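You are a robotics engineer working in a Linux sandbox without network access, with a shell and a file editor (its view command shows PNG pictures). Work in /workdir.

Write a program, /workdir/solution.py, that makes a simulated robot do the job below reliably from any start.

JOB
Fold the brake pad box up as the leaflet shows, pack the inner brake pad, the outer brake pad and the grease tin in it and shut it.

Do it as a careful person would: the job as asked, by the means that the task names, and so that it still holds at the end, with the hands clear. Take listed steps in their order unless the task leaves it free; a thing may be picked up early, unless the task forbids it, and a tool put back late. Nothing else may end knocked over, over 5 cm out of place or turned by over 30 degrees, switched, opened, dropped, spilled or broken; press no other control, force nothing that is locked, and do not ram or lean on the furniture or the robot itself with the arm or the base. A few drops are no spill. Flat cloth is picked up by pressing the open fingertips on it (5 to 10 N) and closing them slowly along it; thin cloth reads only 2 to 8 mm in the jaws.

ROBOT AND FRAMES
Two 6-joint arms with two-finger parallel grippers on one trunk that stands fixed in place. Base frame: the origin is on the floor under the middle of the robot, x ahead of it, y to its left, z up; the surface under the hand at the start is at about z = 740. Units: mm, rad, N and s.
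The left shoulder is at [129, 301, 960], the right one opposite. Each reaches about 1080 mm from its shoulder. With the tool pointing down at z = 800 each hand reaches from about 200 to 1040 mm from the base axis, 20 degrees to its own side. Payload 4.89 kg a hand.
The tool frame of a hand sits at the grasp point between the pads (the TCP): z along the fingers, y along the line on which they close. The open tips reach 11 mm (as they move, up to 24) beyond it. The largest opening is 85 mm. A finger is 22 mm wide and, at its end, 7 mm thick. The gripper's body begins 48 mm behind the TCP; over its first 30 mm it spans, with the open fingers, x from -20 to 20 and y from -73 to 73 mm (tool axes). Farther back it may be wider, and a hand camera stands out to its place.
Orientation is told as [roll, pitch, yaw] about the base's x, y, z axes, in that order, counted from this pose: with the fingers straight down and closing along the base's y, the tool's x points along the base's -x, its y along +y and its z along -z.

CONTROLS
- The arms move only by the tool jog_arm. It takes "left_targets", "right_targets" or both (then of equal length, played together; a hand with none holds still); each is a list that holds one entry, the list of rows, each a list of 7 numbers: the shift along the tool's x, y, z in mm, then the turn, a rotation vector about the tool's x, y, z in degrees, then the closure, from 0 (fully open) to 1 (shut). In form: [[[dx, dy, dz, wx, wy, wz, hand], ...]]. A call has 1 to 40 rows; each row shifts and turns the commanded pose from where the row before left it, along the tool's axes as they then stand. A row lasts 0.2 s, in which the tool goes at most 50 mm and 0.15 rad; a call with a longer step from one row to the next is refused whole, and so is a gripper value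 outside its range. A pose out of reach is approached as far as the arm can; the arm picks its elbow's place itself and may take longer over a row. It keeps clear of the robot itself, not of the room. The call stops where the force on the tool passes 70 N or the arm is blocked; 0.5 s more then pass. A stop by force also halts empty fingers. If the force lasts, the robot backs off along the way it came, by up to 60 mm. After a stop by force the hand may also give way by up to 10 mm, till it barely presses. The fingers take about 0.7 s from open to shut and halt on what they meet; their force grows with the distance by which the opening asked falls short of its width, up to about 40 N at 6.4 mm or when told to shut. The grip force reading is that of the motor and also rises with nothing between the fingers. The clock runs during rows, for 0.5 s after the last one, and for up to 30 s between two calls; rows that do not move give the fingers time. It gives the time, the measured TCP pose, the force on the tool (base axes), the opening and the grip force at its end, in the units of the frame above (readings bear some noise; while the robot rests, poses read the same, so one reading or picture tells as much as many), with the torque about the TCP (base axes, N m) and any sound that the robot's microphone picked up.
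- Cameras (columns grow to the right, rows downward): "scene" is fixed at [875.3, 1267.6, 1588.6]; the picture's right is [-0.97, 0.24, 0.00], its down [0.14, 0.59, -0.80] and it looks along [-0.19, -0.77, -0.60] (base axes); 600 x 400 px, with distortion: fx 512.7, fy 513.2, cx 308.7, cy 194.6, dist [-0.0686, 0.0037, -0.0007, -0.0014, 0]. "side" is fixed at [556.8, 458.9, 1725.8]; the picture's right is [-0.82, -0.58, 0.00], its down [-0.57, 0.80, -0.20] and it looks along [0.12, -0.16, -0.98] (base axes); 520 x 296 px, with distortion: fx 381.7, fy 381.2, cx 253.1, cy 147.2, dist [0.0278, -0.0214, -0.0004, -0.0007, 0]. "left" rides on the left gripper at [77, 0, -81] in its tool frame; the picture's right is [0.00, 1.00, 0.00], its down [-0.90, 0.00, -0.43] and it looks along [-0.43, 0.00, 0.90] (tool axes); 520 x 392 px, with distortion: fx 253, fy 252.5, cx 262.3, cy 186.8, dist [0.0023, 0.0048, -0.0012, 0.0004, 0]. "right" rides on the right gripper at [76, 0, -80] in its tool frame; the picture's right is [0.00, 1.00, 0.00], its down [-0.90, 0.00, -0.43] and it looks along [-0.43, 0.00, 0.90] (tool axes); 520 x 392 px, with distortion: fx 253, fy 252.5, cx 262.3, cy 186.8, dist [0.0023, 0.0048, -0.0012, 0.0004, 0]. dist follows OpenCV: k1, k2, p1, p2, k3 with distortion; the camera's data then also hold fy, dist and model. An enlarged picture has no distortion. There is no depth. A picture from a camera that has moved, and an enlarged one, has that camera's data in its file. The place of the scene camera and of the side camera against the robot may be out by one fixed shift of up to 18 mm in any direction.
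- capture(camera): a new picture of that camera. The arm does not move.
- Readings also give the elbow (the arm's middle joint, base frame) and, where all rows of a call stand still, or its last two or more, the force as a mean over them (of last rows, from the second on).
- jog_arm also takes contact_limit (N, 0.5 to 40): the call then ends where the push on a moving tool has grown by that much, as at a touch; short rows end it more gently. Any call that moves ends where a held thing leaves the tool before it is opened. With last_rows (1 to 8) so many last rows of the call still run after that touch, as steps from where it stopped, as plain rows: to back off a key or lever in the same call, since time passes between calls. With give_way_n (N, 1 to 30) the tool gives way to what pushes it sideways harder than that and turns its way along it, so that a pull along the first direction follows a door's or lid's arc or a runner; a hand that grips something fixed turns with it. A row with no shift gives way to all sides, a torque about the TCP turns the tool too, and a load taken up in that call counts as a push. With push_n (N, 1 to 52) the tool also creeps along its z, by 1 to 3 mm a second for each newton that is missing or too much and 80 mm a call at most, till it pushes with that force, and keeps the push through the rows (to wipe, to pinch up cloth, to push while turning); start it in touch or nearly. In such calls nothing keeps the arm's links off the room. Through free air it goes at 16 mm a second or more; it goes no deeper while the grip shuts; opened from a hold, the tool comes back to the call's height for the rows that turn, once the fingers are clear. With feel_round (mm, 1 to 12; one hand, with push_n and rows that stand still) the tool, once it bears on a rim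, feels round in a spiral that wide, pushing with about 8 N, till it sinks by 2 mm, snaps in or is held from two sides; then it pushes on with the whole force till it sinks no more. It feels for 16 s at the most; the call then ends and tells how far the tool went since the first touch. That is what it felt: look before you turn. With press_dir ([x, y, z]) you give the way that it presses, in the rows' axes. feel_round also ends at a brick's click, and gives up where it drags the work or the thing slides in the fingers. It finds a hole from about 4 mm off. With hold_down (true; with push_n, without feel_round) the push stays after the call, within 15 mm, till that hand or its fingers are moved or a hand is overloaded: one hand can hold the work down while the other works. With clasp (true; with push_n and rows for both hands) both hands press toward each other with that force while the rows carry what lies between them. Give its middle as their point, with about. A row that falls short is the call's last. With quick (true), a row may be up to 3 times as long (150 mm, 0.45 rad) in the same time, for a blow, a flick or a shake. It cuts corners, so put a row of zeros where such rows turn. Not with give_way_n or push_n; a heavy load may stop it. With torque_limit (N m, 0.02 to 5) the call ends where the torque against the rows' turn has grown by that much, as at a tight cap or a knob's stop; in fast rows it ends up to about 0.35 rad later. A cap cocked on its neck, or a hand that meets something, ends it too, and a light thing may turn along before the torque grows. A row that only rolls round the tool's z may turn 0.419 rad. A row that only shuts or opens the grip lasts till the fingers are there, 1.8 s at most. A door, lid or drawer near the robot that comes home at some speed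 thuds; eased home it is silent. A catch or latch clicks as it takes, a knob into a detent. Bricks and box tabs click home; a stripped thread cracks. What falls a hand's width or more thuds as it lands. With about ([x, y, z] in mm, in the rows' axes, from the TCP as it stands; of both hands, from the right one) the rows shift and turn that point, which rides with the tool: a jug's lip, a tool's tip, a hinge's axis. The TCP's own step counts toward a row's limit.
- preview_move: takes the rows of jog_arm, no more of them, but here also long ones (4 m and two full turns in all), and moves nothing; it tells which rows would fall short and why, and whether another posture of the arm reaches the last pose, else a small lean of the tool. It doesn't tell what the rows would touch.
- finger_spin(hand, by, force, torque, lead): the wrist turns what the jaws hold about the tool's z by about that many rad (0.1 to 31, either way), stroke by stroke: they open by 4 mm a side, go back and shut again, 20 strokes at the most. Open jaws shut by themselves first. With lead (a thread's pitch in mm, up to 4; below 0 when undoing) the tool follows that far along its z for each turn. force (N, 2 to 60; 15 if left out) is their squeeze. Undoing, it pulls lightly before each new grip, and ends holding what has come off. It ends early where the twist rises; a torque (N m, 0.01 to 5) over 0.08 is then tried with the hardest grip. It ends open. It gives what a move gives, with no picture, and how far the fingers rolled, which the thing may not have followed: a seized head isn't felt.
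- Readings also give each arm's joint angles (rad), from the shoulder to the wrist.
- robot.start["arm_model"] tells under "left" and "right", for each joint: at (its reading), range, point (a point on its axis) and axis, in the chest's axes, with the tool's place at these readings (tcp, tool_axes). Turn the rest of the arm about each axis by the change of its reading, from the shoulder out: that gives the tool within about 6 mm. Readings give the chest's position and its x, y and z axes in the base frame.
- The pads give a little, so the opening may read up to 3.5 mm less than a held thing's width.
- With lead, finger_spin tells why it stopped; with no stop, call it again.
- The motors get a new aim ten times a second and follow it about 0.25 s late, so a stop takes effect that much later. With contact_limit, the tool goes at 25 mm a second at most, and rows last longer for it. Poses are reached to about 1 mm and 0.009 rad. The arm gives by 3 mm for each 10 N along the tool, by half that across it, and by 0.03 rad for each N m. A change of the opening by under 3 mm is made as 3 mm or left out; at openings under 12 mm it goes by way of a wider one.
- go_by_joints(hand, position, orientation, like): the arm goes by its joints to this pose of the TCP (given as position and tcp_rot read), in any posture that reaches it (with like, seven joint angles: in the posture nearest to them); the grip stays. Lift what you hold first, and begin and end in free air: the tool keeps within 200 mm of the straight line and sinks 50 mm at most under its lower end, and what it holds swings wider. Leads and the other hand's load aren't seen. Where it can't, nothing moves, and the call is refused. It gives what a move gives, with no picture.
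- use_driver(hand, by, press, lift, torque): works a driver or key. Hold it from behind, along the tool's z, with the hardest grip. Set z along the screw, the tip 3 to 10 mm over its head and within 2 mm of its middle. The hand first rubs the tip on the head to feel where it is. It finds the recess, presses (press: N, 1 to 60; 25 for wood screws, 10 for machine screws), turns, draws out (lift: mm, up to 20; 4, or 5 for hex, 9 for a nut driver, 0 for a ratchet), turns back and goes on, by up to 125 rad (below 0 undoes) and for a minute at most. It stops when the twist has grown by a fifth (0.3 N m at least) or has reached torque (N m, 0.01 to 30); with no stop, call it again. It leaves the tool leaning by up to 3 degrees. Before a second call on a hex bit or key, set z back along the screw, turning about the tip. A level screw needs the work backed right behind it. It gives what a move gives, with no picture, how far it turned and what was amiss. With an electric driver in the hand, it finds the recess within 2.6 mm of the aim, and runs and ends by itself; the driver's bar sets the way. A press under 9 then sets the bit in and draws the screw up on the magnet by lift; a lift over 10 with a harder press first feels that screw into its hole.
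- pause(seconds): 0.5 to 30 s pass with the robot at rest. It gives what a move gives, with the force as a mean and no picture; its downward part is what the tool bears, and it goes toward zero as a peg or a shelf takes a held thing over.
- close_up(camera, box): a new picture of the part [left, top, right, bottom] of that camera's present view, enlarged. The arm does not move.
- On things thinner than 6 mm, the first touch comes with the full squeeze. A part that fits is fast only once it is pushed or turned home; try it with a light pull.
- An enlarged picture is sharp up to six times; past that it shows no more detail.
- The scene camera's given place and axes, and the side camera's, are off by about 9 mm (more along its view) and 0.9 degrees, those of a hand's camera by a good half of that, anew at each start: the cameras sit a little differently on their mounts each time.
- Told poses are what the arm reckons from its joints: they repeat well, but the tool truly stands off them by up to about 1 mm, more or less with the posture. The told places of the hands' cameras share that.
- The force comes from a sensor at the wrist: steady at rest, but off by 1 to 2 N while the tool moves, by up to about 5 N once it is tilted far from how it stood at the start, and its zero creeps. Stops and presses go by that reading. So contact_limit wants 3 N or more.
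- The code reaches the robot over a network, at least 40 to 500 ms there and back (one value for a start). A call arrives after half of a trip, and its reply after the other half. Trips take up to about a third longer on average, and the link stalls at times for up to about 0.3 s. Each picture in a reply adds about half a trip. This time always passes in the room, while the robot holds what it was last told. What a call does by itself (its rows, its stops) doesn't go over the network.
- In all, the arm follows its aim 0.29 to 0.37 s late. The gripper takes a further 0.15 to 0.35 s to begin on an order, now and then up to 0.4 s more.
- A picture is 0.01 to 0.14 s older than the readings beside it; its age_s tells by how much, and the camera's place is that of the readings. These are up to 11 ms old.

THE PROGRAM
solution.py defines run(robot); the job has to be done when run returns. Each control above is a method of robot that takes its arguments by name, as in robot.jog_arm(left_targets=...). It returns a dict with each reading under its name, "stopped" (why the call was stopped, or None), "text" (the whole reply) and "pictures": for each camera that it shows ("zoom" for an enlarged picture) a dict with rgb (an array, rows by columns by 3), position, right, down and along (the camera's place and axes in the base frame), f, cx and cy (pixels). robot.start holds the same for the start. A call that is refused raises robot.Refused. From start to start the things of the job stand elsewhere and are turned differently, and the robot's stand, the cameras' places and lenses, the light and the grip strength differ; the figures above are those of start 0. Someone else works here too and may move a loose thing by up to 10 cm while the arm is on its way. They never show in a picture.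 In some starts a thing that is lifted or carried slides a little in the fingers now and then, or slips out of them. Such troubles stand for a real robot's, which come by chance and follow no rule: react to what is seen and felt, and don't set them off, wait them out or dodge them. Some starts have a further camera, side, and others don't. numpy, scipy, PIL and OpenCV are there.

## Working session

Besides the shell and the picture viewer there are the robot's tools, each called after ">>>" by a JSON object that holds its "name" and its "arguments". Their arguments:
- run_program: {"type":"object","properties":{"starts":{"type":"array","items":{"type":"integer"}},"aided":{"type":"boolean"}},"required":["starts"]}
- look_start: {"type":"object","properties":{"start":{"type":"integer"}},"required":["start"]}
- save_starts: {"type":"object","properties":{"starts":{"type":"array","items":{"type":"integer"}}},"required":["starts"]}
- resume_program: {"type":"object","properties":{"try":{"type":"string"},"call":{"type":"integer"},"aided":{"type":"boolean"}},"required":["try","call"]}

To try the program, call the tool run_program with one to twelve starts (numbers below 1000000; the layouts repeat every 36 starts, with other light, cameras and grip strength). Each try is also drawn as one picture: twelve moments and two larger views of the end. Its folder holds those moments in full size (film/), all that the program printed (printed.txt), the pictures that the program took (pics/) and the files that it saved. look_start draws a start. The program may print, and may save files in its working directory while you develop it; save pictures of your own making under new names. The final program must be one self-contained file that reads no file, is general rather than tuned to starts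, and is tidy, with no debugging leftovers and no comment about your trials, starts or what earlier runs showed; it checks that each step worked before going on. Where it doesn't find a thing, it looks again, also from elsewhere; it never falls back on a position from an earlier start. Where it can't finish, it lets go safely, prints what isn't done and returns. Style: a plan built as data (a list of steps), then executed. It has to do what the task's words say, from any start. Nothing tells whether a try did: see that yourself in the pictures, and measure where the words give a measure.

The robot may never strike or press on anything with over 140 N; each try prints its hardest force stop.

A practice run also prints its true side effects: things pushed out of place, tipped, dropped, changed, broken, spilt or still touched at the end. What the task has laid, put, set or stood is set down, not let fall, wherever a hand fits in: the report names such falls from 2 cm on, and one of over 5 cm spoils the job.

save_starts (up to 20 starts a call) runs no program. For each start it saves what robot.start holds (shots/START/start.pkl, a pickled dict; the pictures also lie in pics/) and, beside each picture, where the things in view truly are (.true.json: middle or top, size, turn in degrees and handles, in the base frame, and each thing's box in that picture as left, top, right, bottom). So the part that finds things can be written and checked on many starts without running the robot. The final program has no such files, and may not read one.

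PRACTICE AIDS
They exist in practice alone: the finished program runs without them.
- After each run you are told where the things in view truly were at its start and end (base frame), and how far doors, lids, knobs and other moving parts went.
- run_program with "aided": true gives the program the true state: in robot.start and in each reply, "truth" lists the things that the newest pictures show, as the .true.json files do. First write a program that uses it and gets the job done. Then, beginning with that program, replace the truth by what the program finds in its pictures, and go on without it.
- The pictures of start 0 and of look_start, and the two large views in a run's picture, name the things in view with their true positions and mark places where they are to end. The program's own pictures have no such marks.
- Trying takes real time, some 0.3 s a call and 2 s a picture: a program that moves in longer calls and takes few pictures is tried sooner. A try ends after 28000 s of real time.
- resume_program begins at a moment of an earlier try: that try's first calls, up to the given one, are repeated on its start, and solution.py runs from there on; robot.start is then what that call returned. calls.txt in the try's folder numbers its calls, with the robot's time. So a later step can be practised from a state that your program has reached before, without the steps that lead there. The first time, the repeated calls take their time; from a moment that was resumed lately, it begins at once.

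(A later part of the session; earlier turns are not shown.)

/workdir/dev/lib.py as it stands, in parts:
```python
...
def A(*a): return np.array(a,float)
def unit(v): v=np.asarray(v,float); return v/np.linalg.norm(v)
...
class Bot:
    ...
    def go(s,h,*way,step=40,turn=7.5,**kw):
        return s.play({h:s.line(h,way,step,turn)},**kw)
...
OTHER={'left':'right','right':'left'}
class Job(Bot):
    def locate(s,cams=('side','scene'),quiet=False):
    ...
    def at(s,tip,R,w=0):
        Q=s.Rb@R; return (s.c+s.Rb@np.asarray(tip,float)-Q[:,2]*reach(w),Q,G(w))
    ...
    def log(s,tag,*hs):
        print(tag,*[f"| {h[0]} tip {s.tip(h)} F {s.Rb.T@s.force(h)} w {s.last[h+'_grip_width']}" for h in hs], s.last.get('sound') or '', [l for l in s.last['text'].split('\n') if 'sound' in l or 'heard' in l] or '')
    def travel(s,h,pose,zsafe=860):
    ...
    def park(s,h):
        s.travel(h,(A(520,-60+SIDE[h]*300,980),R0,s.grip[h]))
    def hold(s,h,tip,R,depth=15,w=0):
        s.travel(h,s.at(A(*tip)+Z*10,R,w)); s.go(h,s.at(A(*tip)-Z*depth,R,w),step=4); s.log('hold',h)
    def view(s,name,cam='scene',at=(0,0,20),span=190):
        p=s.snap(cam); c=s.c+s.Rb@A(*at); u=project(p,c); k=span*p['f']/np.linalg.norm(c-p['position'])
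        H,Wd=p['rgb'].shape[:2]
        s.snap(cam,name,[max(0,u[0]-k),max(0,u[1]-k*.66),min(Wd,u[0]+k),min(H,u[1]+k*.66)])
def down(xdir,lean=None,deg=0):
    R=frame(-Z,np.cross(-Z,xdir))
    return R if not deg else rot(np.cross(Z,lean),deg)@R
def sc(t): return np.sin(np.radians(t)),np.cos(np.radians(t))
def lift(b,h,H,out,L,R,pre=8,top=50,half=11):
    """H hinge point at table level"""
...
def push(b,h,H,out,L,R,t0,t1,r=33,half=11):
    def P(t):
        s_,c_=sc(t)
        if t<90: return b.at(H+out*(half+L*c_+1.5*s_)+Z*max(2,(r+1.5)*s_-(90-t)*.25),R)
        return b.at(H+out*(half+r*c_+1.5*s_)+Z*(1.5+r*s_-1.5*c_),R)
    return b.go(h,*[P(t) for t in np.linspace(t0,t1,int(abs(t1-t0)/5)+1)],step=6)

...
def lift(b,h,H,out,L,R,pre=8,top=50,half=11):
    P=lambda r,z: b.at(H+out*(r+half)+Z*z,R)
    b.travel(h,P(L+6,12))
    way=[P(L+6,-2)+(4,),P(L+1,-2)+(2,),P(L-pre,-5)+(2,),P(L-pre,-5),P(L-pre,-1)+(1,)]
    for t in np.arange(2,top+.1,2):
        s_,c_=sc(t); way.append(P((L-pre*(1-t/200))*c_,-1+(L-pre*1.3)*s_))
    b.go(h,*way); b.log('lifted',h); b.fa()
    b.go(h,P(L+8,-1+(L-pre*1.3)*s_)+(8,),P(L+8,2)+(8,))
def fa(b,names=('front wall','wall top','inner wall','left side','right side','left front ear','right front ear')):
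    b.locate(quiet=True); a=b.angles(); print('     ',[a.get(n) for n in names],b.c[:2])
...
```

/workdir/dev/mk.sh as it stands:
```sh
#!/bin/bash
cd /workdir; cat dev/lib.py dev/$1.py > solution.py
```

```bash
cd /workdir; cat dev/e6.py; echo -----; cat dev/e7.py; ls runs
```

```text
def run(robot):
    b=Job(robot); b.locate()
    hand={1:'left',-1:'right'}
    for s in (-1,1):
        h=hand[s]; o=OTHER[h]
        if s==-1: b.park(h)
        b.hold(o,(-s*40,0,3),down(-s*X,-s*X,15))
        R=down(s*X); H=A(s*91.5,0,0)
        lift(b,h,H,s*X,43,R)
        push(b,h,H,s*X,43,R,10,148); b.log('over',h); b.locate(('side',))
        push(b,h,H,s*X,43,R,148,50)
        if s==-1: b.travel(h,b.at((-150,0,100),R)); b.travel(o,b.at((160,0,100),down(X)))
    b.locate()
    for e in (-1,1): ear(b,'left',1,e)
    b.travel('left',b.at((140,0,110),down(X))); b.travel('right',b.at((-160,0,110),down(-X)))
    b.hold('left',(40,0,3),down(X,X,15),depth=8)
    for e in (-1,1): ear(b,'right',-1,e)
    b.park('right'); b.park('left'); b.locate(); b.view('v1'); print('calls',b.n)
-----
def run(robot):
    b=Job(robot); b.locate(quiet=True)
    b.hold('left',(15,40,3),down(X,unit(A(1,1,0)),20),depth=14)
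    h='right'; R=down(-Y); H=A(0,-120.5,0)
    lift(b,h,H,-Y,42.6,R,pre=7,top=70); b.fa()
    P=lambda y,z: b.at((0,y-11,z),R)
    for y,z in ((-160,4),(-150,14),(-140,28),(-125,42),(-110,52),(-95,60),(-80,65),(-65,66),(-50,62),(-42,52)):
        b.go(h,P(y,z),step=3); b.log('p',h); b.fa()
    b.view('v1',span=130)
    b.go(h,P(-42,90),P(-130,90),step=8); b.fa(); b.view('v2',span=130)
003_start4
004_start10
005_start10
006_start10
007_start10
008_start10
009_start10
010_start23
011_start23
012_start23
013_start23
014_start23
015_start23
016_start23
```

View /workdir/runs/016_start23/v1.png

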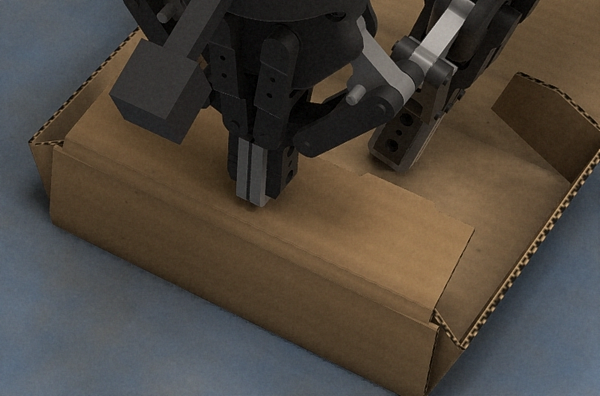

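View /workdir/runs/016_start23/v2.png

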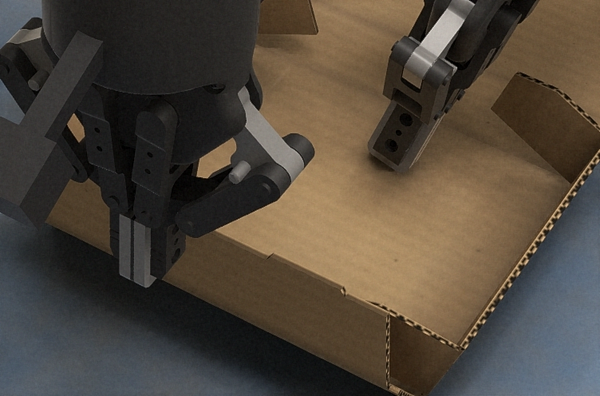

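```bash
cd /workdir; cat runs/016_start23/printed.txt; ls runs/016_start23; tail -30 runs/016_start23/calls.txt | cut -c1-200
```

```text
hold | l tip [15.5 40.7  4.6] F [ 5.2  7.6 33.7] w 0.0  
lifted | r tip [  -1.3 -149.6   40.5] F [-2.2 -9.7 12. ] w 0.0  
      [-0.2, 15.9, 52.7, 67.2, 67.1, 80.7, 80.1] [ 627.6 -118.2]
      [-0.0, 6.6, 24.6, 67.2, 67.1, 80.7, 80.0] [ 627.8 -118.4]
p | r tip [   0.2 -171.7    6.7] F [ 0.2 -0.6  0.1] w 0.0  
      [-0.0, 6.6, 24.6, 67.2, 67.1, 80.7, 80.0] [ 628.  -118.4]
p | r tip [  -0.2 -163.    17.7] F [ 1.3 -3.9  0.8] w 0.0  
      [0.2, 11.6, 36.9, 67.2, 67.1, 80.7, 80.0] [ 628.  -118.6]
p | r tip [   0.1 -151.9   31.2] F [ 1.1 -3.4  0.6] w 0.0  
      [7.3, 15.1, 43.9, 67.2, 67.1, 80.7, 80.0] [ 628.  -118.8]
p | r tip [  -0.3 -137.4   43.7] F [ 0.2 -3.1 -1.1] w 0.0  
      [17.4, 18.4, 48.9, 67.2, 67.1, 80.7, 80.0] [ 628.  -118.8]
p | r tip [  -0.4 -122.7   55. ] F [ 0.  -5.1  1.2] w 0.0  
      [32.0, 18.7, 49.8, 67.2, 67.1, 80.7, 80.0] [ 628.  -118.8]
p | r tip [  -0.5 -108.4   62.8] F [ 0.4 -3.9  1.5] w 0.0  
      [46.4, 18.7, 49.6, 67.2, 67.1, 80.7, 80.0] [ 628.  -118.8]
p | r tip [ -0.4 -91.8  67.6] F [ 0.5 -3.2  2.5] w 0.0  
      [62.4, 17.6, 47.4, 67.2, 67.1, 80.7, 80.0] [ 628.2 -118.8]
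p | r tip [ -0.5 -77.2  68.7] F [-1.3 -2.6  2.1] w 0.0  
      [76.3, 16.3, 44.5, 67.2, 67.1, 83.4, 83.4] [ 628.2 -118.8]
p | r tip [ -0.2 -61.5  64.5] F [-0.1 -1.7  3.7] w 0.0  
      [90.4, 15.8, 44.4, 67.9, 67.8, 100.6, 100.7] [ 628.4 -118.8]
p | r tip [  0.1 -53.1  57.6] F [-0.5  0.4 10.9] w 0.0  
      [96.4, 17.6, 52.2, 71.6, 71.5, 112.8, 112.9] [ 628.6 -118.8]
      [53.4, 7.4, 27.7, 71.7, 71.7, 80.8, 80.1] [ 628.8 -118.8]
calls.txt
film
film.png
pics
printed.txt
solution.py
v1.pkl
v1.png
v2.pkl
v2.png
69 179.6 s capture
70 180.1 s capture
71 182.5 s jog_arm
72 182.9 s capture
73 183.4 s capture
74 185.9 s jog_arm
75 186.2 s capture
76 186.7 s capture
77 189.0 s jog_arm
78 189.3 s capture
79 189.8 s capture
80 192.1 s jog_arm
81 192.4 s capture
82 192.9 s capture
83 195.0 s jog_arm
84 195.3 s capture
85 195.8 s capture
86 198.1 s jog_arm
87 198.6 s capture
88 199.1 s capture
89 201.2 s jog_arm
90 201.5 s capture
91 202.0 s capture
92 202.5 s capture
93 202.9 s close_up
94 207.3 s jog_arm
95 207.6 s capture
96 208.1 s capture
97 208.6 s capture
98 209.1 s close_up
```

```bash
cd /workdir; cat >> dev/lib.py <<'EOF'
def chain(phi,th,r):
    """outer-face point on the inner wall; phi front wall angle, th inner wall direction from vertical"""
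    curl=th+90-phi; top=curl*np.interp(curl,[70,180],[.27,.5])
    d=lambda a: A(-sc(a)[1],sc(a)[0]); n=lambda a: A(-sc(a)[0],-sc(a)[1])
    return A(-74,1.5)+43*d(phi)+7*d(phi+top)+r*d(phi+curl)+1.5*n(phi+curl)
EOF
cat > dev/e8.py <<'EOF'
def run(robot):
    b=Job(robot); b.locate(quiet=True)
    b.hold('left',(15,40,3),down(X,unit(A(1,1,0)),20),depth=14)
    h='right'; R=down(-Y); H=A(0,-120.5,0)
    lift(b,h,H,-Y,42.6,R,pre=7,top=70); b.fa()
    P=lambda y,z: b.at((0,y-11,z),R)
    b.go(h,*[P(y,z) for y,z in ((-160,4),(-150,14),(-140,28),(-125,42))],step=3)
    def Q(phi,th,r,lam):
        q=chain(phi,th,r); Rr=down(-Y,-Y,lam); e=-Rr[:,0]   # e: towards +y
        side=1 if th<90-lam else -1
        return b.at(A(0,*q)-side*11*e,Rr)
    for phi,th,r,lam in ((45,22,30,0),(60,35,32,10),(68,49,34,40),(68,52,24,40),(72,65,26,40),(76,85,28,35),(82,100,28,30),(86,120,28,20),(88,140,28,10),(89,160,30,5),(90,175,32,0),(90,183,32,0)):
        b.go(h,Q(phi,th,r,lam),step=3,turn=4); b.log(f'p {phi} {th}',h); b.fa()
        if th in (85,120): b.view(f'v{th}',span=130,at=(0,-40,20))
    b.view('v1',span=130,at=(0,-40,20))
    b.go(h,b.at((0,-40,20),R),b.at((0,-40,120),R),step=8); b.fa(); b.view('v2',span=130)
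EOF
dev/mk.sh e8
```

```text
(no output)
```

>>> {"name": "resume_program", "arguments": {"try": "011_start23", "call": 49, "aided": true}}

```text
start 23: the program ran to its end; ended at 208 s after 45 calls; force stops 1, the hardest at 77 N; side effects: pad box is still touched; pad box inner is still touched; picture: runs/017_start23/film.png
truly, at the start (base frame, mm): brake pad box middle [624.0, -117.0, 741.0], turned 91.0 degrees; inner brake pad middle [1053.0, -308.0, 749.0], turned -116.0 degrees; brake pad box inside top [622.0, -117.0, 743.0], turned 91.0 degrees; outer brake pad middle [889.0, -267.0, 749.0], turned -6.0 degrees; grease tin middle [752.0, -313.0, 749.0], turned -32.0 degrees; box leaflet middle [718.0, -519.0, 873.0], turned -178.0 degrees; brake pad box right back ear middle [527.0, -6.0, 741.0], turned to 0.0 degrees (shut 90.0, open 0.0); brake pad box right side middle [622.0, -4.0, 741.0], turned to 0.0 degrees (shut 90.0, open 0.0); brake pad box right lid wing middle [433.0, -17.0, 741.0], turned to 0.0 degrees (shut 90.0, open 0.0); brake pad box back wall middle [528.0, -119.0, 741.0], turned to -0.0 degrees (shut 90.0, open 0.0); brake pad box right front ear middle [720.0, -3.0, 741.0], turned to -0.0 degrees (shut 90.0, open 0.0); brake pad box lid middle [438.0, -120.0, 741.0], turned to 0.0 degrees (shut 90.0, open 0.0); brake pad box front wall middle [720.0, -116.0, 741.0], turned to -0.0 degrees (shut 90.0, open 0.0); brake pad box left back ear middle [531.0, -231.0, 741.0], turned to 0.0 degrees (shut 90.0, open 0.0); brake pad box wall top middle [745.0, -115.0, 741.0], turned to -0.0 degrees (shut 90.0, open 0.0); brake pad box left side middle [626.0, -230.0, 741.0], turned to 0.0 degrees (shut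 90.0, open 0.0)
truly, at the end (base frame, mm): brake pad box middle [629.0, -119.0, 741.0], turned 91.0 degrees; inner brake pad middle [1053.0, -308.0, 749.0], turned -116.0 degrees; brake pad box inside top [627.0, -119.0, 743.0], turned 91.0 degrees; outer brake pad middle [889.0, -267.0, 749.0], turned -6.0 degrees; grease tin middle [752.0, -313.0, 749.0], turned -32.0 degrees; brake pad box inner wall middle [673.0, -118.0, 793.0], turned to 46.4 degrees (shut 90.0, open 0.0); brake pad box wall top middle [696.0, -118.0, 787.0], turned to 28.4 degrees (shut 90.0, open 0.0); brake pad box back wall middle [533.0, -120.0, 742.0], turned to 0.1 degrees (shut 90.0, open 0.0); brake pad box front wall middle [700.0, -118.0, 763.0], turned to 97.3 degrees (shut 90.0, open 0.0); brake pad box right back ear middle [553.0, -44.0, 769.0], turned to 79.5 degrees (shut 90.0, open 0.0); brake pad box right side middle [628.0, -20.0, 762.0], turned to 72.0 degrees (shut 90.0, open 0.0); brake pad box right front ear middle [684.0, -41.0, 769.0], turned to 123.8 degrees (shut 90.0, open 0.0); brake pad box left front ear middle [686.0, -194.0, 769.0], turned to 122.2 degrees (shut 90.0, open 0.0); brake pad box left back ear middle [555.0, -194.0, 769.0], turned to 79.4 degrees (shut 90.0, open 0.0); brake pad box left side middle [630.0, -216.0, 762.0], turned to 72.9 degrees (shut 90.0, open 0.0); brake pad box lid middle [443.0, -121.0, 742.0], turned to -0.1 degrees (shut 90.0, open 0.0)
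truly, parts that move: brake pad box right back ear turns from 90 (shut) to 0 (open) degrees: 0 at the start, 0 to 79.5 on the way, 79.5 at the end; brake pad box right side turns from 90 (shut) to 0 (open) degrees: 0 at the start, 0 to 72.1 on the way, 72 at the end; brake pad box right lid wing turns from 90 (shut) to 0 (open) degrees: 0 at the start, 0 to 0 on the way, 0 at the end; brake pad box back wall turns from 90 (shut) to 0 (open) degrees: -0 at the start, -0 to 0.2 on the way, 0.1 at the end; brake pad box right front ear turns from 90 (shut) to 0 (open) degrees: -0 at the start, -0 to 132.7 on the way, 123.8 at the end; brake pad box lid turns from 90 (shut) to 0 (open) degrees: 0 at the start, -0.1 to 0 on the way, -0.1 at the end; brake pad box front wall turns from 90 (shut) to 0 (open) degrees: -0 at the start, -0.2 to 100.6 on the way, 97.3 at the end; brake pad box left back ear turns from 90 (shut) to 0 (open) degrees: 0 at the start, 0 to 79.5 on the way, 79.4 at the end
hold | l tip [15.5 40.7  4.6] F [ 5.2  7.6 33.7] w 0.0  
lifted | r tip [  -1.6 -149.5   41. ] F [-2.4 -9.6 11.5] w 0.0  
      [-0.2, 17.8, 51.1, 67.2, 67.1, 80.7, 80.1] [ 627.4 -118.2]
      [-0.0, 7.4, 23.9, 67.2, 67.1, 80.7, 80.0] [ 627.8 -118.4]
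p 45 22 | r tip [  -0.  -109.4   69.1] F [ 0.2 -2.7 -0.7] w 0.0  
      [51.0, 15.5, 37.9, 67.2, 67.1, 80.7, 80.0] [ 628.  -118.8]
p 60 35 | r tip [ -0.2 -91.3  73.4] F [ 1.  -2.3 -0.1] w 0.0  
      [64.8, 15.1, 37.4, 67.2, 67.1, 80.7, 80.0] [ 628.  -118.8]
p 68 49 | r tip [ -0.3 -75.1  68.5] F [-1.5 -1.4  3.9] w 0.0  
      [74.3, 15.6, 39.3, 67.2, 67.1, 82.5, 82.5] [ 628.  -118.8]
p 68 52 | r tip [ -0.4 -64.9  74.3] F [-0.  -1.   1.2] w 0.0  
      [80.8, 13.8, 35.9, 67.2, 67.1, 85.5, 85.5] [ 628.2 -118.8]
p 72 65 | r tip [ -0.  -55.8  71.2] F [-0.5 -1.3  1.9] w 0.0  
      [86.2, 14.3, 37.5, 67.2, 67.2, 91.8, 91.8] [ 628.2 -118.8]
p 76 85 | r tip [  0.1 -46.3  64.7] F [ 0.5 -2.3  5.1] w 0.0  
      [96.2, 15.4, 38.5, 69.2, 69.2, 107.7, 107.7] [ 628.4 -118.8]
p 82 100 | r tip [  0.  -41.4  60.1] F [-1.9 -4.4 12.5] w 0.0  
      [99.0, 21.7, 43.6, 69.7, 68.5, 121.1, 121.1] [ 628.4 -118.8]
p 86 120 | r tip [  0.1 -39.1  56.7] F [-2.2  2.3 31.8] w 0.0  
      [100.1, 23.8, 44.9, 69.1, 70.0, 126.3, 125.3] [ 628.6 -118.8]
  short right 23.5 0, -345.0, 1281.2]
right joints allow a turn about the tool's z of: [5.934, 0.0]
chest position: [-1.9, 0.0, 960.0]
chest axes: [[1.0, -0.0001, 0.0021], [0.0001, 1.0, -0.0002], [-0.0021, 0.0002, 1.0]]
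p 88 140 | r tip [  0.2 -39.1  53.1] F [-4.9 15.  46.9] w 0.0  
      [99.5, 28.6, 47.0, 72.1, 71.1, 131.2, 132.7] [ 629.  -118.8]
  stopped: stopped in row 5 (right hand): the force on the tool passed its limit at 77 N (the readings are from after the stop); the commanded pose is now the measured one {'right': (array([ 673. , -117.8,  818. ]), array([-2. , -1.7, 10. ]))}
```

```bash
cd /workdir; for r in 007 008 009 010 011; do echo == $r; cut -c1-260 runs/${r}_*/printed.txt | head -40; done
```

```text
== 007
  short left 12.9 t: 6.4
left_position: [722.1, 16.2, 765.9]
left_tcp_rot: [0.004, 0.0, -1.569]
left_contact_force: [-7.5, 3.8, 24.9]
left_ft_torque: [0.08, 0.16, -0.01]
left_grip_width: 0.0
left_grasp_force: 34.3
left_joint angles: [0.375, 0.909, 0.0, 1.239, 2.152, 1.573, -1.196]
left_elbow: [369.0, 291.0, 1221.1]
r
hold t=6.4 | l p=[722.1, 16.2, 765.9] e=[0.0, 0.0, 0.0] F=[-7.5, 3.8, 24.9] w=0.0
down t=9.2 | r p=[726.9, -204.3, 763.9] e=[-0.8, 0.2, 1.4] F=[-0.6, 1.1, -0.4] w=0.0
3 0 [-145.6    0.3   24. ] [-7.1  0.6  1. ]
3 1 [-145.6    0.3   24.3] [-7.1  0.3 -0.7]
3 2 [-145.3    0.4   24.4] [-7.1  0.4 -0.6]
3 3 [-145.3    0.2   25.7] [-8.   0.1 -1.2]
3 4 [-1.452e+02  1.000e-01  2.680e+01] [-7.7  0.1 -2. ]
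3 5 [-145.1    0.    26.9] [-7.9  0.1 -2. ]
3 6 [-145.3    0.2   27.6] [-7.4  0.4 -2.4]
3 7 [-145.     0.    28.2] [-6.9 -0.2 -2.2]
3 8 [-145.     0.    28.9] [-7.5 -0.2 -2.3]
    {'left side': 7.5} [724.0, -54.0, 741.0] 91.0 0
down t=25.9 | r p=[727.0, -204.3, 763.4] e=[-0.7, 0.2, 0.9] F=[-1.3, 0.4, -0.8] w=0.0
6 0 [-144.7   -0.3   23.7] [-15.    1.6   0.5]
6 1 [-144.4   -0.7   24.2] [-13.9  -0.1  -0.7]
6 2 [-144.4   -0.6   24.7] [-13.9   0.2  -0.9]
6 3 [-144.3   -0.4   26. ] [-13.3   0.1  -1.7]
6 4 [-144.2   -0.4   26.3] [-13.5   0.4  -1.8]
6 5 [-144.    -0.6   27.7] [-13.5   0.2  -1.7]
6 6 [-144.    -0.6   27.7] [-13.2   0.7  -2. ]
6 7 [-143.7   -0.5   28.6] [-12.5   0.7  -1.7]
6 8 [-143.5   -0.3   29.7] [-12.6   0.1  -1.8]
    {'left side': 8.1} [725.0, -53.0, 741.0] 91.0 0
== 008
10 [-144.8    0.2   29.6] [-7.   0.3 -2.9]    {'left side': 8.0} [724.0, -54.0, 741.0] 91.0 0
20 [-139.5    0.4   36.9] [-0.3  0.3 -0.9]    {'left side': -0.0} [724.0, -54.0, 741.0] 91.0 0
30 [-136.8    0.3   43.4] [-0.2  1.5 -1.1]    {'left side': -0.0} [724.0, -54.0, 741.0] 91.0 0
45 [-130.8    0.6   51.8] [-0.  -0.1 -1.5]    {'left side': -0.0} [724.0, -54.0, 741.0] 91.0 0
rel [-155.6    0.5   51.7] [ 1.   0.6 -0.9]    {'left side': -0.0} [724.0, -54.0, 741.0] 91.0 0
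    {'left side': 0.0} [725.0, -54.0, 741.0] 91.0 0
70 [-118.9    0.5   45.4] [-0.3  0.6 -1.4]    {'left side': 0.0} [725.0, -54.0, 741.0] 91.0 0
rel [-140.9    0.4   26.7] [ 0.4  1.3 -0.5]    {'left side': 0.0} [725.0, -54.0, 741.0] 91.0 0
    {'left side': 0.0} [725.0, -55.0, 741.0] 91.0 0
90 [-104.3    0.5   59.2] [-0.3  0.6 -0.9]    {'left side': 0.0} [725.0, -55.0, 741.0] 91.0 0
rel [-141.     0.4   26.5] [-0.1  0.3  0.3]    {'left side': 0.0} [725.0, -55.0, 741.0] 91.0 0
    {'left side': 0.0} [725.0, -55.0, 741.0] 91.0 0
110 [-93.3   0.8  57.9] [ 0.2  0.1 -1.4]    {'left side': 0.0} [725.0, -55.0, 741.0] 91.0 0
rel [-140.7    0.6   26.7] [ 0.4  0.2 -0.3]    {'left side': 0.0} [725.0, -55.0, 741.0] 91.0 0
    {'left side': 0.0} [725.0, -55.0, 741.0] 91.0 0
130 [-83.2   0.8  52.2] [-0.2  0.9 -0.8]    {'left side': 0.0} [725.0, -55.0, 741.0] 91.0 0
rel [-141.4    1.7   26.9] [-0.1  0.6 -0.1]    {'left side': 0.0} [725.0, -55.0, 741.0] 91.0 0
    {'left side': 0.0} [725.0, -55.0, 741.0] 91.0 0
150 [-75.2   1.3  44.4] [0.5 0.6 0.2]    {'left side': 0.0} [725.0, -55.0, 741.0] 91.0 0
rel [-141.7    2.2   26.9] [ 0.2  0.1 -1.4]    {'left side': 0.0} [725.0, -55.0, 741.0] 91.0 0
    {'left side': 0.0} [725.0, -55.0, 741.0] 91.0 0
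    {'left side': 0.0} [725.0, -55.0, 741.0] 91.0 0
    {'left side': 0.0} [725.0, -55.0, 741.0] 91.0 0
    {'left side': 0.0} [725.0, -55.0, 741.0] 91.0 0
== 009
5 [-143.9   -0.9   25.8] [-16.5  -0.4  -0.6]    {'left side': 3.7} [725.0, -53.0, 741.0] 91.0 0
10 [-143.3   -0.7   27.9] [-15.9   0.4  -1.5]    {'left side': 6.7} [725.0, -53.0, 741.0] 91.0 0
15 [-142.9   -0.8   30.7] [-15.8  -1.2  -2.2]    {'left side': 10.7} [725.0, -53.0, 741.0] 91.0 0
20 [-142.5   -1.    33.3] [-15.4  -1.   -2.4]    {'left side': 14.1} [725.0, -53.0, 741.0] 91.0 0
25 [-141.7   -0.8   35.9] [-18.2  -0.6  -1.1]    {'left side': 17.7} [725.0, -53.0, 741.0] 91.0 0
30 [-140.3   -0.5   39.6] [-17.2  -0.4   0. ]    {'left side': 22.7} [725.0, -52.0, 741.0] 91.0 0
40 [-137.1   -1.    46. ] [-17.4   0.9   3.4]    {'left side': 32.1} [725.0, -52.0, 741.0] 91.0 0
50 [-132.9   -0.9   51.6] [-17.4   2.6   8.3]    {'left side': 41.6} [725.0, -52.0, 741.0] 91.0 0
rel [-150.9   -0.3   47.8] [ 0.3  0.6 -0.6]    {'left side': 16.9} [725.0, -52.0, 741.0] 91.0 0
    {'left side': 16.9} [726.0, -53.0, 741.0] 91.0 0
70 [-120.5   -0.7   45.8] [-5.7 -0.4  1.7]    {'left side': 65.7} [726.0, -53.0, 741.0] 91.0 0
rel [-139.7    0.3   26.6] [ 0.   1.1 -0.8]    {'left side': 31.2} [726.0, -53.0, 741.0] 91.0 0
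    {'left side': 31.1} [726.0, -53.0, 741.0] 91.0 0
90 [-105.2    0.3   57.2] [-3.6  1.7 -2.9]    {'left side': 87.6} [726.0, -53.0, 741.0] 91.0 0
rel [-140.1    0.    26.2] [ 0.2  1.1 -0.8]    {'left side': 43.7} [726.0, -53.0, 741.0] 91.0 0
    {'left side': 43.7} [726.0, -54.0, 741.0] 91.0 0
110 [-94.1   0.3  57.3] [-4.4  1.5 -0.8]    {'left side': 106.0} [726.0, -54.0, 741.0] 91.0 0
rel [-140.8    0.2   26.2] [ 1.3 -0.2 -0.6]    {'left side': 53.3} [726.0, -54.0, 741.0] 91.0 0
    {'left side': 53.3} [726.0, -54.0, 741.0] 91.0 0
130 [-84.3   0.5  53.1] [-3.8  1.   0.2]    {'left side': 125.0} [726.0, -54.0, 741.0] 91.0 0
rel [-141.     0.6   26.6] [ 0.4  0.8 -0.1]    {'left side': 63.8} [726.0, -54.0, 741.0] 91.0 0
    {'left side': 63.8} [726.0, -54.0, 741.0] 91.0 0
150 [-77.1   1.   47.5] [-8.   2.5  6.9]    {'left side': 139.8, 'left back ear': -9.6, 'left front ear': -9.7} [726.0, -54.0, 741.0] 91.0 0
rel [-140.9    1.    26.9] [-0.1  0.6 -0.6]    {'left side': 73.6, 'left back ear': -0.8, 'left front ear': -0.8} [726.0, -54.0, 741.0] 91.0 0
    {'left side': 73.5, 'left back ear': -0.8, 'left front ear': -0.8} [726.0, -54.0, 741.0] 91.0 0
    {'left side': 73.5, 'left back ear': -0.8, 'left front ear': -0.8} [726.0, -54.0, 741.0] 91.0 0
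    {'left side': 73.5, 'left back ear': -0.8, 'left front ear': -0.8} [726.0, -55.0, 741.0] 91.0 0
    {'left side': 73.5, 'left back ear': -0.7, 'left front ear': -0.7} [726.0, -55.0, 741.0] 91.0 0
== 010
    box [ 624.2 -117.2] 90.9 tilt 0 {}
hold | l tip [40.  -0.   4.6] F [ 4.4  9.8 32.8] w 0.0  
lifted | r tip [-133.5   -0.2   28.9] F [-20.    2.3  10.9] w 0.0  
    box [ 625.2 -115.8] 90.9 tilt 0 {'L side': 17}
over | r tip [-76.4  -0.2  20.8] F [-11.6   6.2  15.4] w 0.0  
    box [ 625.6 -116.2] 90.9 tilt 0 {'L side': 147, 'L back ear': -28, 'L front ear': -28}
    box [ 625.8 -116.2] 90.9 tilt 0 {'L side': 79, 'L back ear': -14, 'L front ear': -14}
hold | r tip [-40.5  -0.4   4.7] F [-1.   9.2 37.8] w 0.0  
lifted | l tip [133.3  -0.7  27.5] F [18.7  2.1  9.1] w 0.0  
    box [ 627.  -118.4] 91.1 tilt 0 {'R side': 16, 'L side': 79, 'L back ear': -14, 'L front ear': -14}
over | l tip [75.8 -0.2 20.9] F [11.8  4.5 14.6] w 0.0  
    box [ 627.2 -118.4] 91.0 tilt 0 {'R side': 146, 'L side': 79, 'R back ear': -26, 'R front ear': -26, 'L back ear': -14, 'L front ear': -14}
    box [ 627.4 -118.2] 90.9 tilt 0 {'R side': 79, 'L side': 79, 'R back ear': -13, 'R front ear': -13, 'L back ear': -14, 'L front ear': -14}
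ear 1 -1 | l tip [ 70.5 -44.7  23. ] F [-0.9 -0.8  0. ] w 0.0  
    box [ 627.8 -117.8] 90.9 tilt 0 {'R front ear': 156, 'L side': 79, 'R side': 73, 'L back ear': -14, 'L front ear': -14, 'R back ear': -13}
  stopped: stopped in row 9 (left hand): the force on the tool passed its limit at 70 N (the readings are from after the stop); the commanded pose is now the measured one
ear 1 1 | l tip [73.4 46.  36.3] F [12.8 13.9 34.5] w 0.0  
    box [ 668.6 -167.2] 84.1 tilt 3 {'R back ear': 2, 'back wall': 3, 'L side': 79, 'R side': 68, 'L back ear': -11, 'R front ear': 82, 'front wall': -2, 'L front ear': -14}
hold | l tip [41.2 -1.8  8.1] F [ 5.9  4.  24. ] w 0.0  
  short right 18.5 llow a turn about the tool's z of: [4.538, -1.396]
chest position: [-0.7, 0.3, 960.1]
chest axes: [[1.0, 0.0, 0.0006], [0.0, 1.0, -0.0003], [-0.0006, 0.0003, 1.0]]
stops so far: 1, the hardest at 70 N
ear -1 -1 | r tip [-70.5 -44.8  22.7] F [-0.2 -0.7 -0.4] w 0.0  
    box [ 694.6 -211.6] 77.1 tilt 1 {'R side': 77, 'R back ear': -4, 'L side': 79, 'front wall': 3, 'L front ear': -10, 'R front ear': 82, 'L back ear': -11}
ear -1 1 | r tip [-69.8  44.6  22. ] F [ 0.8  0.3 -0.2] w 0.0  
    box [ 694.8 -212.4] 77.2 tilt 1 {'L back ear': 157, 'R side': 76, 'L side': 75, 'R back ear': -4, 'R front ear': 82, 'L front ear': -10, 'front wall': 2}
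    box [ 693.9 -211.9] 77.7 tilt 0 {'L back ear': 83, 'L side': 72, 'L front ear': -10, 'R back ear': -4, 'front wall': 2}
== 011
    box [ 624.2 -117.2] 90.9 tilt 0 {}
hold | l tip [40.  -0.   4.6] F [ 4.4  9.8 32.8] w 0.0  
lifted | r tip [-133.7   -1.    28.6] F [-20.4   2.6  10.9] w 0.0  
over | r tip [-77.7  -0.4  24. ] F [-6.3  3.   7.8] w 0.0  
    box [ 625.6 -116.2] 90.9 tilt 0 {'L side': 139, 'L back ear': -9, 'L front ear': -9}
hold | r tip [-40.3  -0.    4.8] F [-1.   9.2 38.2] w 0.0  
lifted | l tip [133.3  -0.9  27.6] F [19.   2.4  9.2] w 0.0  
over | l tip [77.  -0.5 24. ] F [5.  1.4 7.9] w 0.0  
    box [ 627.2 -118.4] 91.0 tilt 0 {'R side': 138, 'L side': 74, 'R back ear': -7, 'R front ear': -7, 'L back ear': -1, 'L front ear': -1}
    box [ 627.4 -118.2] 90.9 tilt 0 {'R side': 74, 'L side': 74, 'R back ear': -1, 'R front ear': -1, 'L back ear': -1, 'L front ear': -1}
ear 1 -1 | l tip [ 73.6 -44.6  27.8] F [-0.6 -0.1  0.1] w 0.0  
ear 1 1 | l tip [72.7 44.8 27.7] F [-0.9  1.1  0. ] w 0.0  
hold | l tip [39.2  0.1  4.8] F [ 2.7  5.5 18.7] w 0.0  
ear -1 -1 | r tip [-73.9 -44.5  29.2] F [ 0.4 -1.3 -0.1] w 0.0  
ear -1 1 | r tip [-72.9  44.2  27.6] F [ 0.3 -0.2  0. ] w 0.0  
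    box [ 628.2 -117.7] 91.0 tilt 0 {'L back ear': 80, 'L side': 67, 'L front ear': 81, 'R back ear': 80, 'R side': 67}
calls 39
```

View /workdir/runs/017_start23/v120.png

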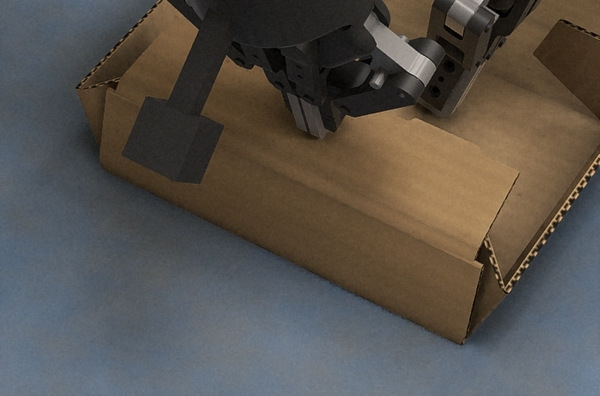

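```bash
cd /workdir; cat > dev/e8.py <<'EOF'
def run(robot):
    b=Job(robot); b.locate(quiet=True)
    b.hold('left',(15,40,3),down(X,unit(A(1,1,0)),20),depth=14)
    h='right'; R=down(-Y); H=A(0,-120.5,0)
    lift(b,h,H,-Y,42.6,R,pre=7,top=70); b.fa()
    P=lambda y,z: b.at((0,y-11,z),R)
    b.go(h,*[P(y,z) for y,z in ((-160,4),(-150,14),(-140,28),(-125,42),(-110,52),(-95,60))],step=3)
    for phi,th,r in ((68,50,25),(72,65,24),(75,80,24),(80,90,24),(84,95,24)):
        q=chain(phi,th,r)
        b.go(h,P(*q),step=3); b.log(f'p {phi} {th} {q}',h); b.fa()
    b.view('v90',span=130,at=(0,-40,20))
    for phi,th,r in ((90,95,22),(90,110,24),(90,130,26),(90,150,28),(90,170,30),(90,183,32)):
        q=chain(phi,th,r)
        b.go(h,P(q[0]+22,q[1]),step=3); b.log(f'p {phi} {th} {q}',h); b.fa()
    b.view('v1',span=130,at=(0,-40,20))
    b.go(h,b.at((0,-40,20),R),b.at((0,-40,120),R),step=8); b.fa(); b.view('v2',span=130)
EOF
dev/mk.sh e8
```

```text
(no output)
```

>>> {"name": "resume_program", "arguments": {"try": "011_start23", "call": 49, "aided": true}}

```text
start 23: the program ran to its end; ended at 207 s after 43 calls; force stops 1, the hardest at 77 N; side effects: pad box is still touched; pad box inner is still touched; picture: runs/018_start23/film.png
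truly, at the start (base frame, mm): brake pad box middle [624.0, -117.0, 741.0], turned 91.0 degrees; inner brake pad middle [1053.0, -308.0, 749.0], turned -116.0 degrees; brake pad box inside top [622.0, -117.0, 743.0], turned 91.0 degrees; outer brake pad middle [889.0, -267.0, 749.0], turned -6.0 degrees; grease tin middle [752.0, -313.0, 749.0], turned -32.0 degrees; box leaflet middle [718.0, -519.0, 873.0], turned -178.0 degrees; brake pad box right back ear middle [527.0, -6.0, 741.0], turned to 0.0 degrees (shut 90.0, open 0.0); brake pad box right side middle [622.0, -4.0, 741.0], turned to 0.0 degrees (shut 90.0, open 0.0); brake pad box right lid wing middle [433.0, -17.0, 741.0], turned to 0.0 degrees (shut 90.0, open 0.0); brake pad box back wall middle [528.0, -119.0, 741.0], turned to -0.0 degrees (shut 90.0, open 0.0); brake pad box right front ear middle [720.0, -3.0, 741.0], turned to -0.0 degrees (shut 90.0, open 0.0); brake pad box lid middle [438.0, -120.0, 741.0], turned to 0.0 degrees (shut 90.0, open 0.0); brake pad box front wall middle [720.0, -116.0, 741.0], turned to -0.0 degrees (shut 90.0, open 0.0); brake pad box left back ear middle [531.0, -231.0, 741.0], turned to 0.0 degrees (shut 90.0, open 0.0); brake pad box wall top middle [745.0, -115.0, 741.0], turned to -0.0 degrees (shut 90.0, open 0.0); brake pad box left side middle [626.0, -230.0, 741.0], turned to 0.0 degrees (shut 90.0, open 0.0)
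truly, at the end (base frame, mm): brake pad box middle [629.0, -119.0, 741.0], turned 91.0 degrees; inner brake pad middle [1053.0, -308.0, 749.0], turned -116.0 degrees; brake pad box inside top [627.0, -119.0, 743.0], turned 91.0 degrees; outer brake pad middle [889.0, -267.0, 749.0], turned -6.0 degrees; grease tin middle [752.0, -313.0, 749.0], turned -32.0 degrees; brake pad box inner wall middle [678.0, -118.0, 790.0], turned to 70.1 degrees (shut 90.0, open 0.0); brake pad box wall top middle [701.0, -118.0, 788.0], turned to 20.7 degrees (shut 90.0, open 0.0); brake pad box right back ear middle [553.0, -47.0, 768.0], turned to 79.5 degrees (shut 90.0, open 0.0); brake pad box front wall middle [703.0, -118.0, 763.0], turned to 91.4 degrees (shut 90.0, open 0.0); brake pad box back wall middle [533.0, -120.0, 742.0], turned to 0.1 degrees (shut 90.0, open 0.0); brake pad box right front ear middle [690.0, -47.0, 768.0], turned to 109.8 degrees (shut 90.0, open 0.0); brake pad box right side middle [628.0, -23.0, 763.0], turned to 77.5 degrees (shut 90.0, open 0.0); brake pad box left front ear middle [692.0, -189.0, 768.0], turned to 109.2 degrees (shut 90.0, open 0.0); brake pad box left side middle [630.0, -215.0, 763.0], turned to 77.6 degrees (shut 90.0, open 0.0); brake pad box lid middle [443.0, -121.0, 742.0], turned to -0.1 degrees (shut 90.0, open 0.0); brake pad box right lid wing middle [439.0, -18.0, 742.0], turned to 0.0 degrees (shut 90.0, open 0.0)
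truly, parts that move: brake pad box right back ear turns from 90 (shut) to 0 (open) degrees: 0 at the start, 0 to 79.5 on the way, 79.5 at the end; brake pad box right side turns from 90 (shut) to 0 (open) degrees: 0 at the start, 0 to 78.1 on the way, 77.5 at the end; brake pad box right lid wing turns from 90 (shut) to 0 (open) degrees: 0 at the start, 0 to 0 on the way, 0 at the end; brake pad box back wall turns from 90 (shut) to 0 (open) degrees: -0 at the start, -0 to 0.3 on the way, 0.1 at the end; brake pad box right front ear turns from 90 (shut) to 0 (open) degrees: -0 at the start, -0 to 123 on the way, 109.8 at the end; brake pad box lid turns from 90 (shut) to 0 (open) degrees: 0 at the start, -0.1 to 0 on the way, -0.1 at the end; brake pad box front wall turns from 90 (shut) to 0 (open) degrees: -0 at the start, -0.2 to 97.2 on the way, 91.4 at the end; brake pad box left back ear turns from 90 (shut) to 0 (open) degrees: 0 at the start, 0 to 79.5 on the way, 79.4 at the end
hold | l tip [15.7 40.6  4.6] F [ 5.   7.4 33.6] w 0.0  
lifted | r tip [  -1.4 -149.6   40.6] F [-2.1 -9.9 12.3] w 0.0  
      [-0.2, 16.5, 52.4, 67.2, 67.1, 80.7, 80.1] [ 627.4 -118.2]
      [-0.0, 6.9, 24.4, 67.2, 67.1, 80.7, 80.0] [ 627.8 -118.4]
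p 68 50 [-72.2  65.6] | r tip [  0.2 -83.6  68.2] F [ 0.2 -2.7  2.7] w 0.0  
      [69.4, 18.0, 46.7, 67.2, 67.1, 80.7, 80.2] [ 628.  -118.8]
p 72 65 [-65.4  60.9] | r tip [  0.6 -76.6  64.7] F [ 1.5 -2.   4.7] w 0.0  
      [72.6, 20.1, 54.3, 67.2, 67.1, 81.7, 81.7] [ 628.  -118.8]
p 75 80 [-59.9  55.4] | r tip [  0.7 -71.7  62.5] F [ 0.1 -1.3 11.4] w 0.0  
      [76.2, 20.1, 57.9, 67.4, 67.4, 87.4, 87.4] [ 628.  -118.8]
p 80 90 [-54.7  51.8] | r tip [  0.5 -66.2  60.6] F [-0.5  0.7 15.8] w 0.0  
      [81.4, 19.8, 59.2, 68.0, 68.0, 95.9, 95.9] [ 628.  -118.8]
p 84 95 [-51.2  49.9] | r tip [  0.7 -62.2  58.5] F [-0.8  1.2 14. ] w 0.0  
      [85.2, 19.5, 60.6, 69.1, 69.1, 102.2, 102.2] [ 628.2 -118.8]
p 90 95 [-48.4  50.1] | r tip [  0.4 -39.2  54. ] F [ 0.1 -4.1  5.1] w 0.0  
      [96.9, 19.0, 60.3, 74.0, 74.0, 120.2, 120.2] [ 628.4 -118.8]
p 90 110 [-46.5  43.1] | r tip [  0.6 -38.2  52.6] F [-0.4 -5.4 15.5] w 0.0  
      [97.0, 20.8, 60.6, 75.1, 75.1, 121.9, 121.9] [ 628.4 -118.8]
p 90 130 [-47.6  33.3] | r tip [  0.5 -38.8  50.4] F [-1.8  3.  34.4] w 0.0  
      [96.4, 21.9, 63.1, 76.6, 76.6, 123.0, 123.0] [ 628.4 -118.8]
  short right 25.7 07.1, -345.8, 1297.8]
right joints allow a turn about the tool's z of: [5.934, -0.175]
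chest position: [-2.0, -0.0, 959.8]
chest axes: [[1.0, 0.0, 0.0023], [0.0, 1.0, -0.0002], [-0.0023, 0.0002, 1.0]]
p 90 150 [-52.3  23.9] | r tip [  0.6 -41.1  49.6] F [-5.9 19.  55. ] w 0.0  
      [93.6, 22.2, 68.2, 78.1, 78.1, 121.1, 121.1] [ 629.  -118.8]
  stopped: stopped in row 4 (right hand): the force on the tool passed its limit at 77 N (the readings are from after the stop); the commanded pose is now the measured one {'right': (array([ 671.5, -117.5,  815. ]), array([-2.3, -0.8, 10. ]))}
```

```bash
cd /workdir
cat > dev/e9.py <<'EOF'
def run(robot):
    b=Job(robot); b.locate()
    hand={1:'left',-1:'right'}
    for s in (-1,1):
        h=hand[s]; o=OTHER[h]
        if s==-1: b.park(h)
        b.hold(o,(-s*40,0,3),down(-s*X,-s*X,15))
        R=down(s*X); H=A(s*91.5,0,0)
        lift(b,h,H,s*X,43,R)
        t0=10
        for top in ((165,175,185) if s==-1 else (185,)):
            push(b,h,H,s*X,43,R,t0,top); b.log(f'over {top}',h); b.locate()
            push(b,h,H,s*X,43,R,top,60); b.locate(); t0=60
        if s==-1: b.travel(h,b.at((-150,0,100),R)); b.travel(o,b.at((160,0,100),down(X)))
    b.park('right'); b.park('left'); b.locate(); b.view('v1'); print('calls',b.n)
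EOF
dev/mk.sh e9
```

```text
(no output)
```

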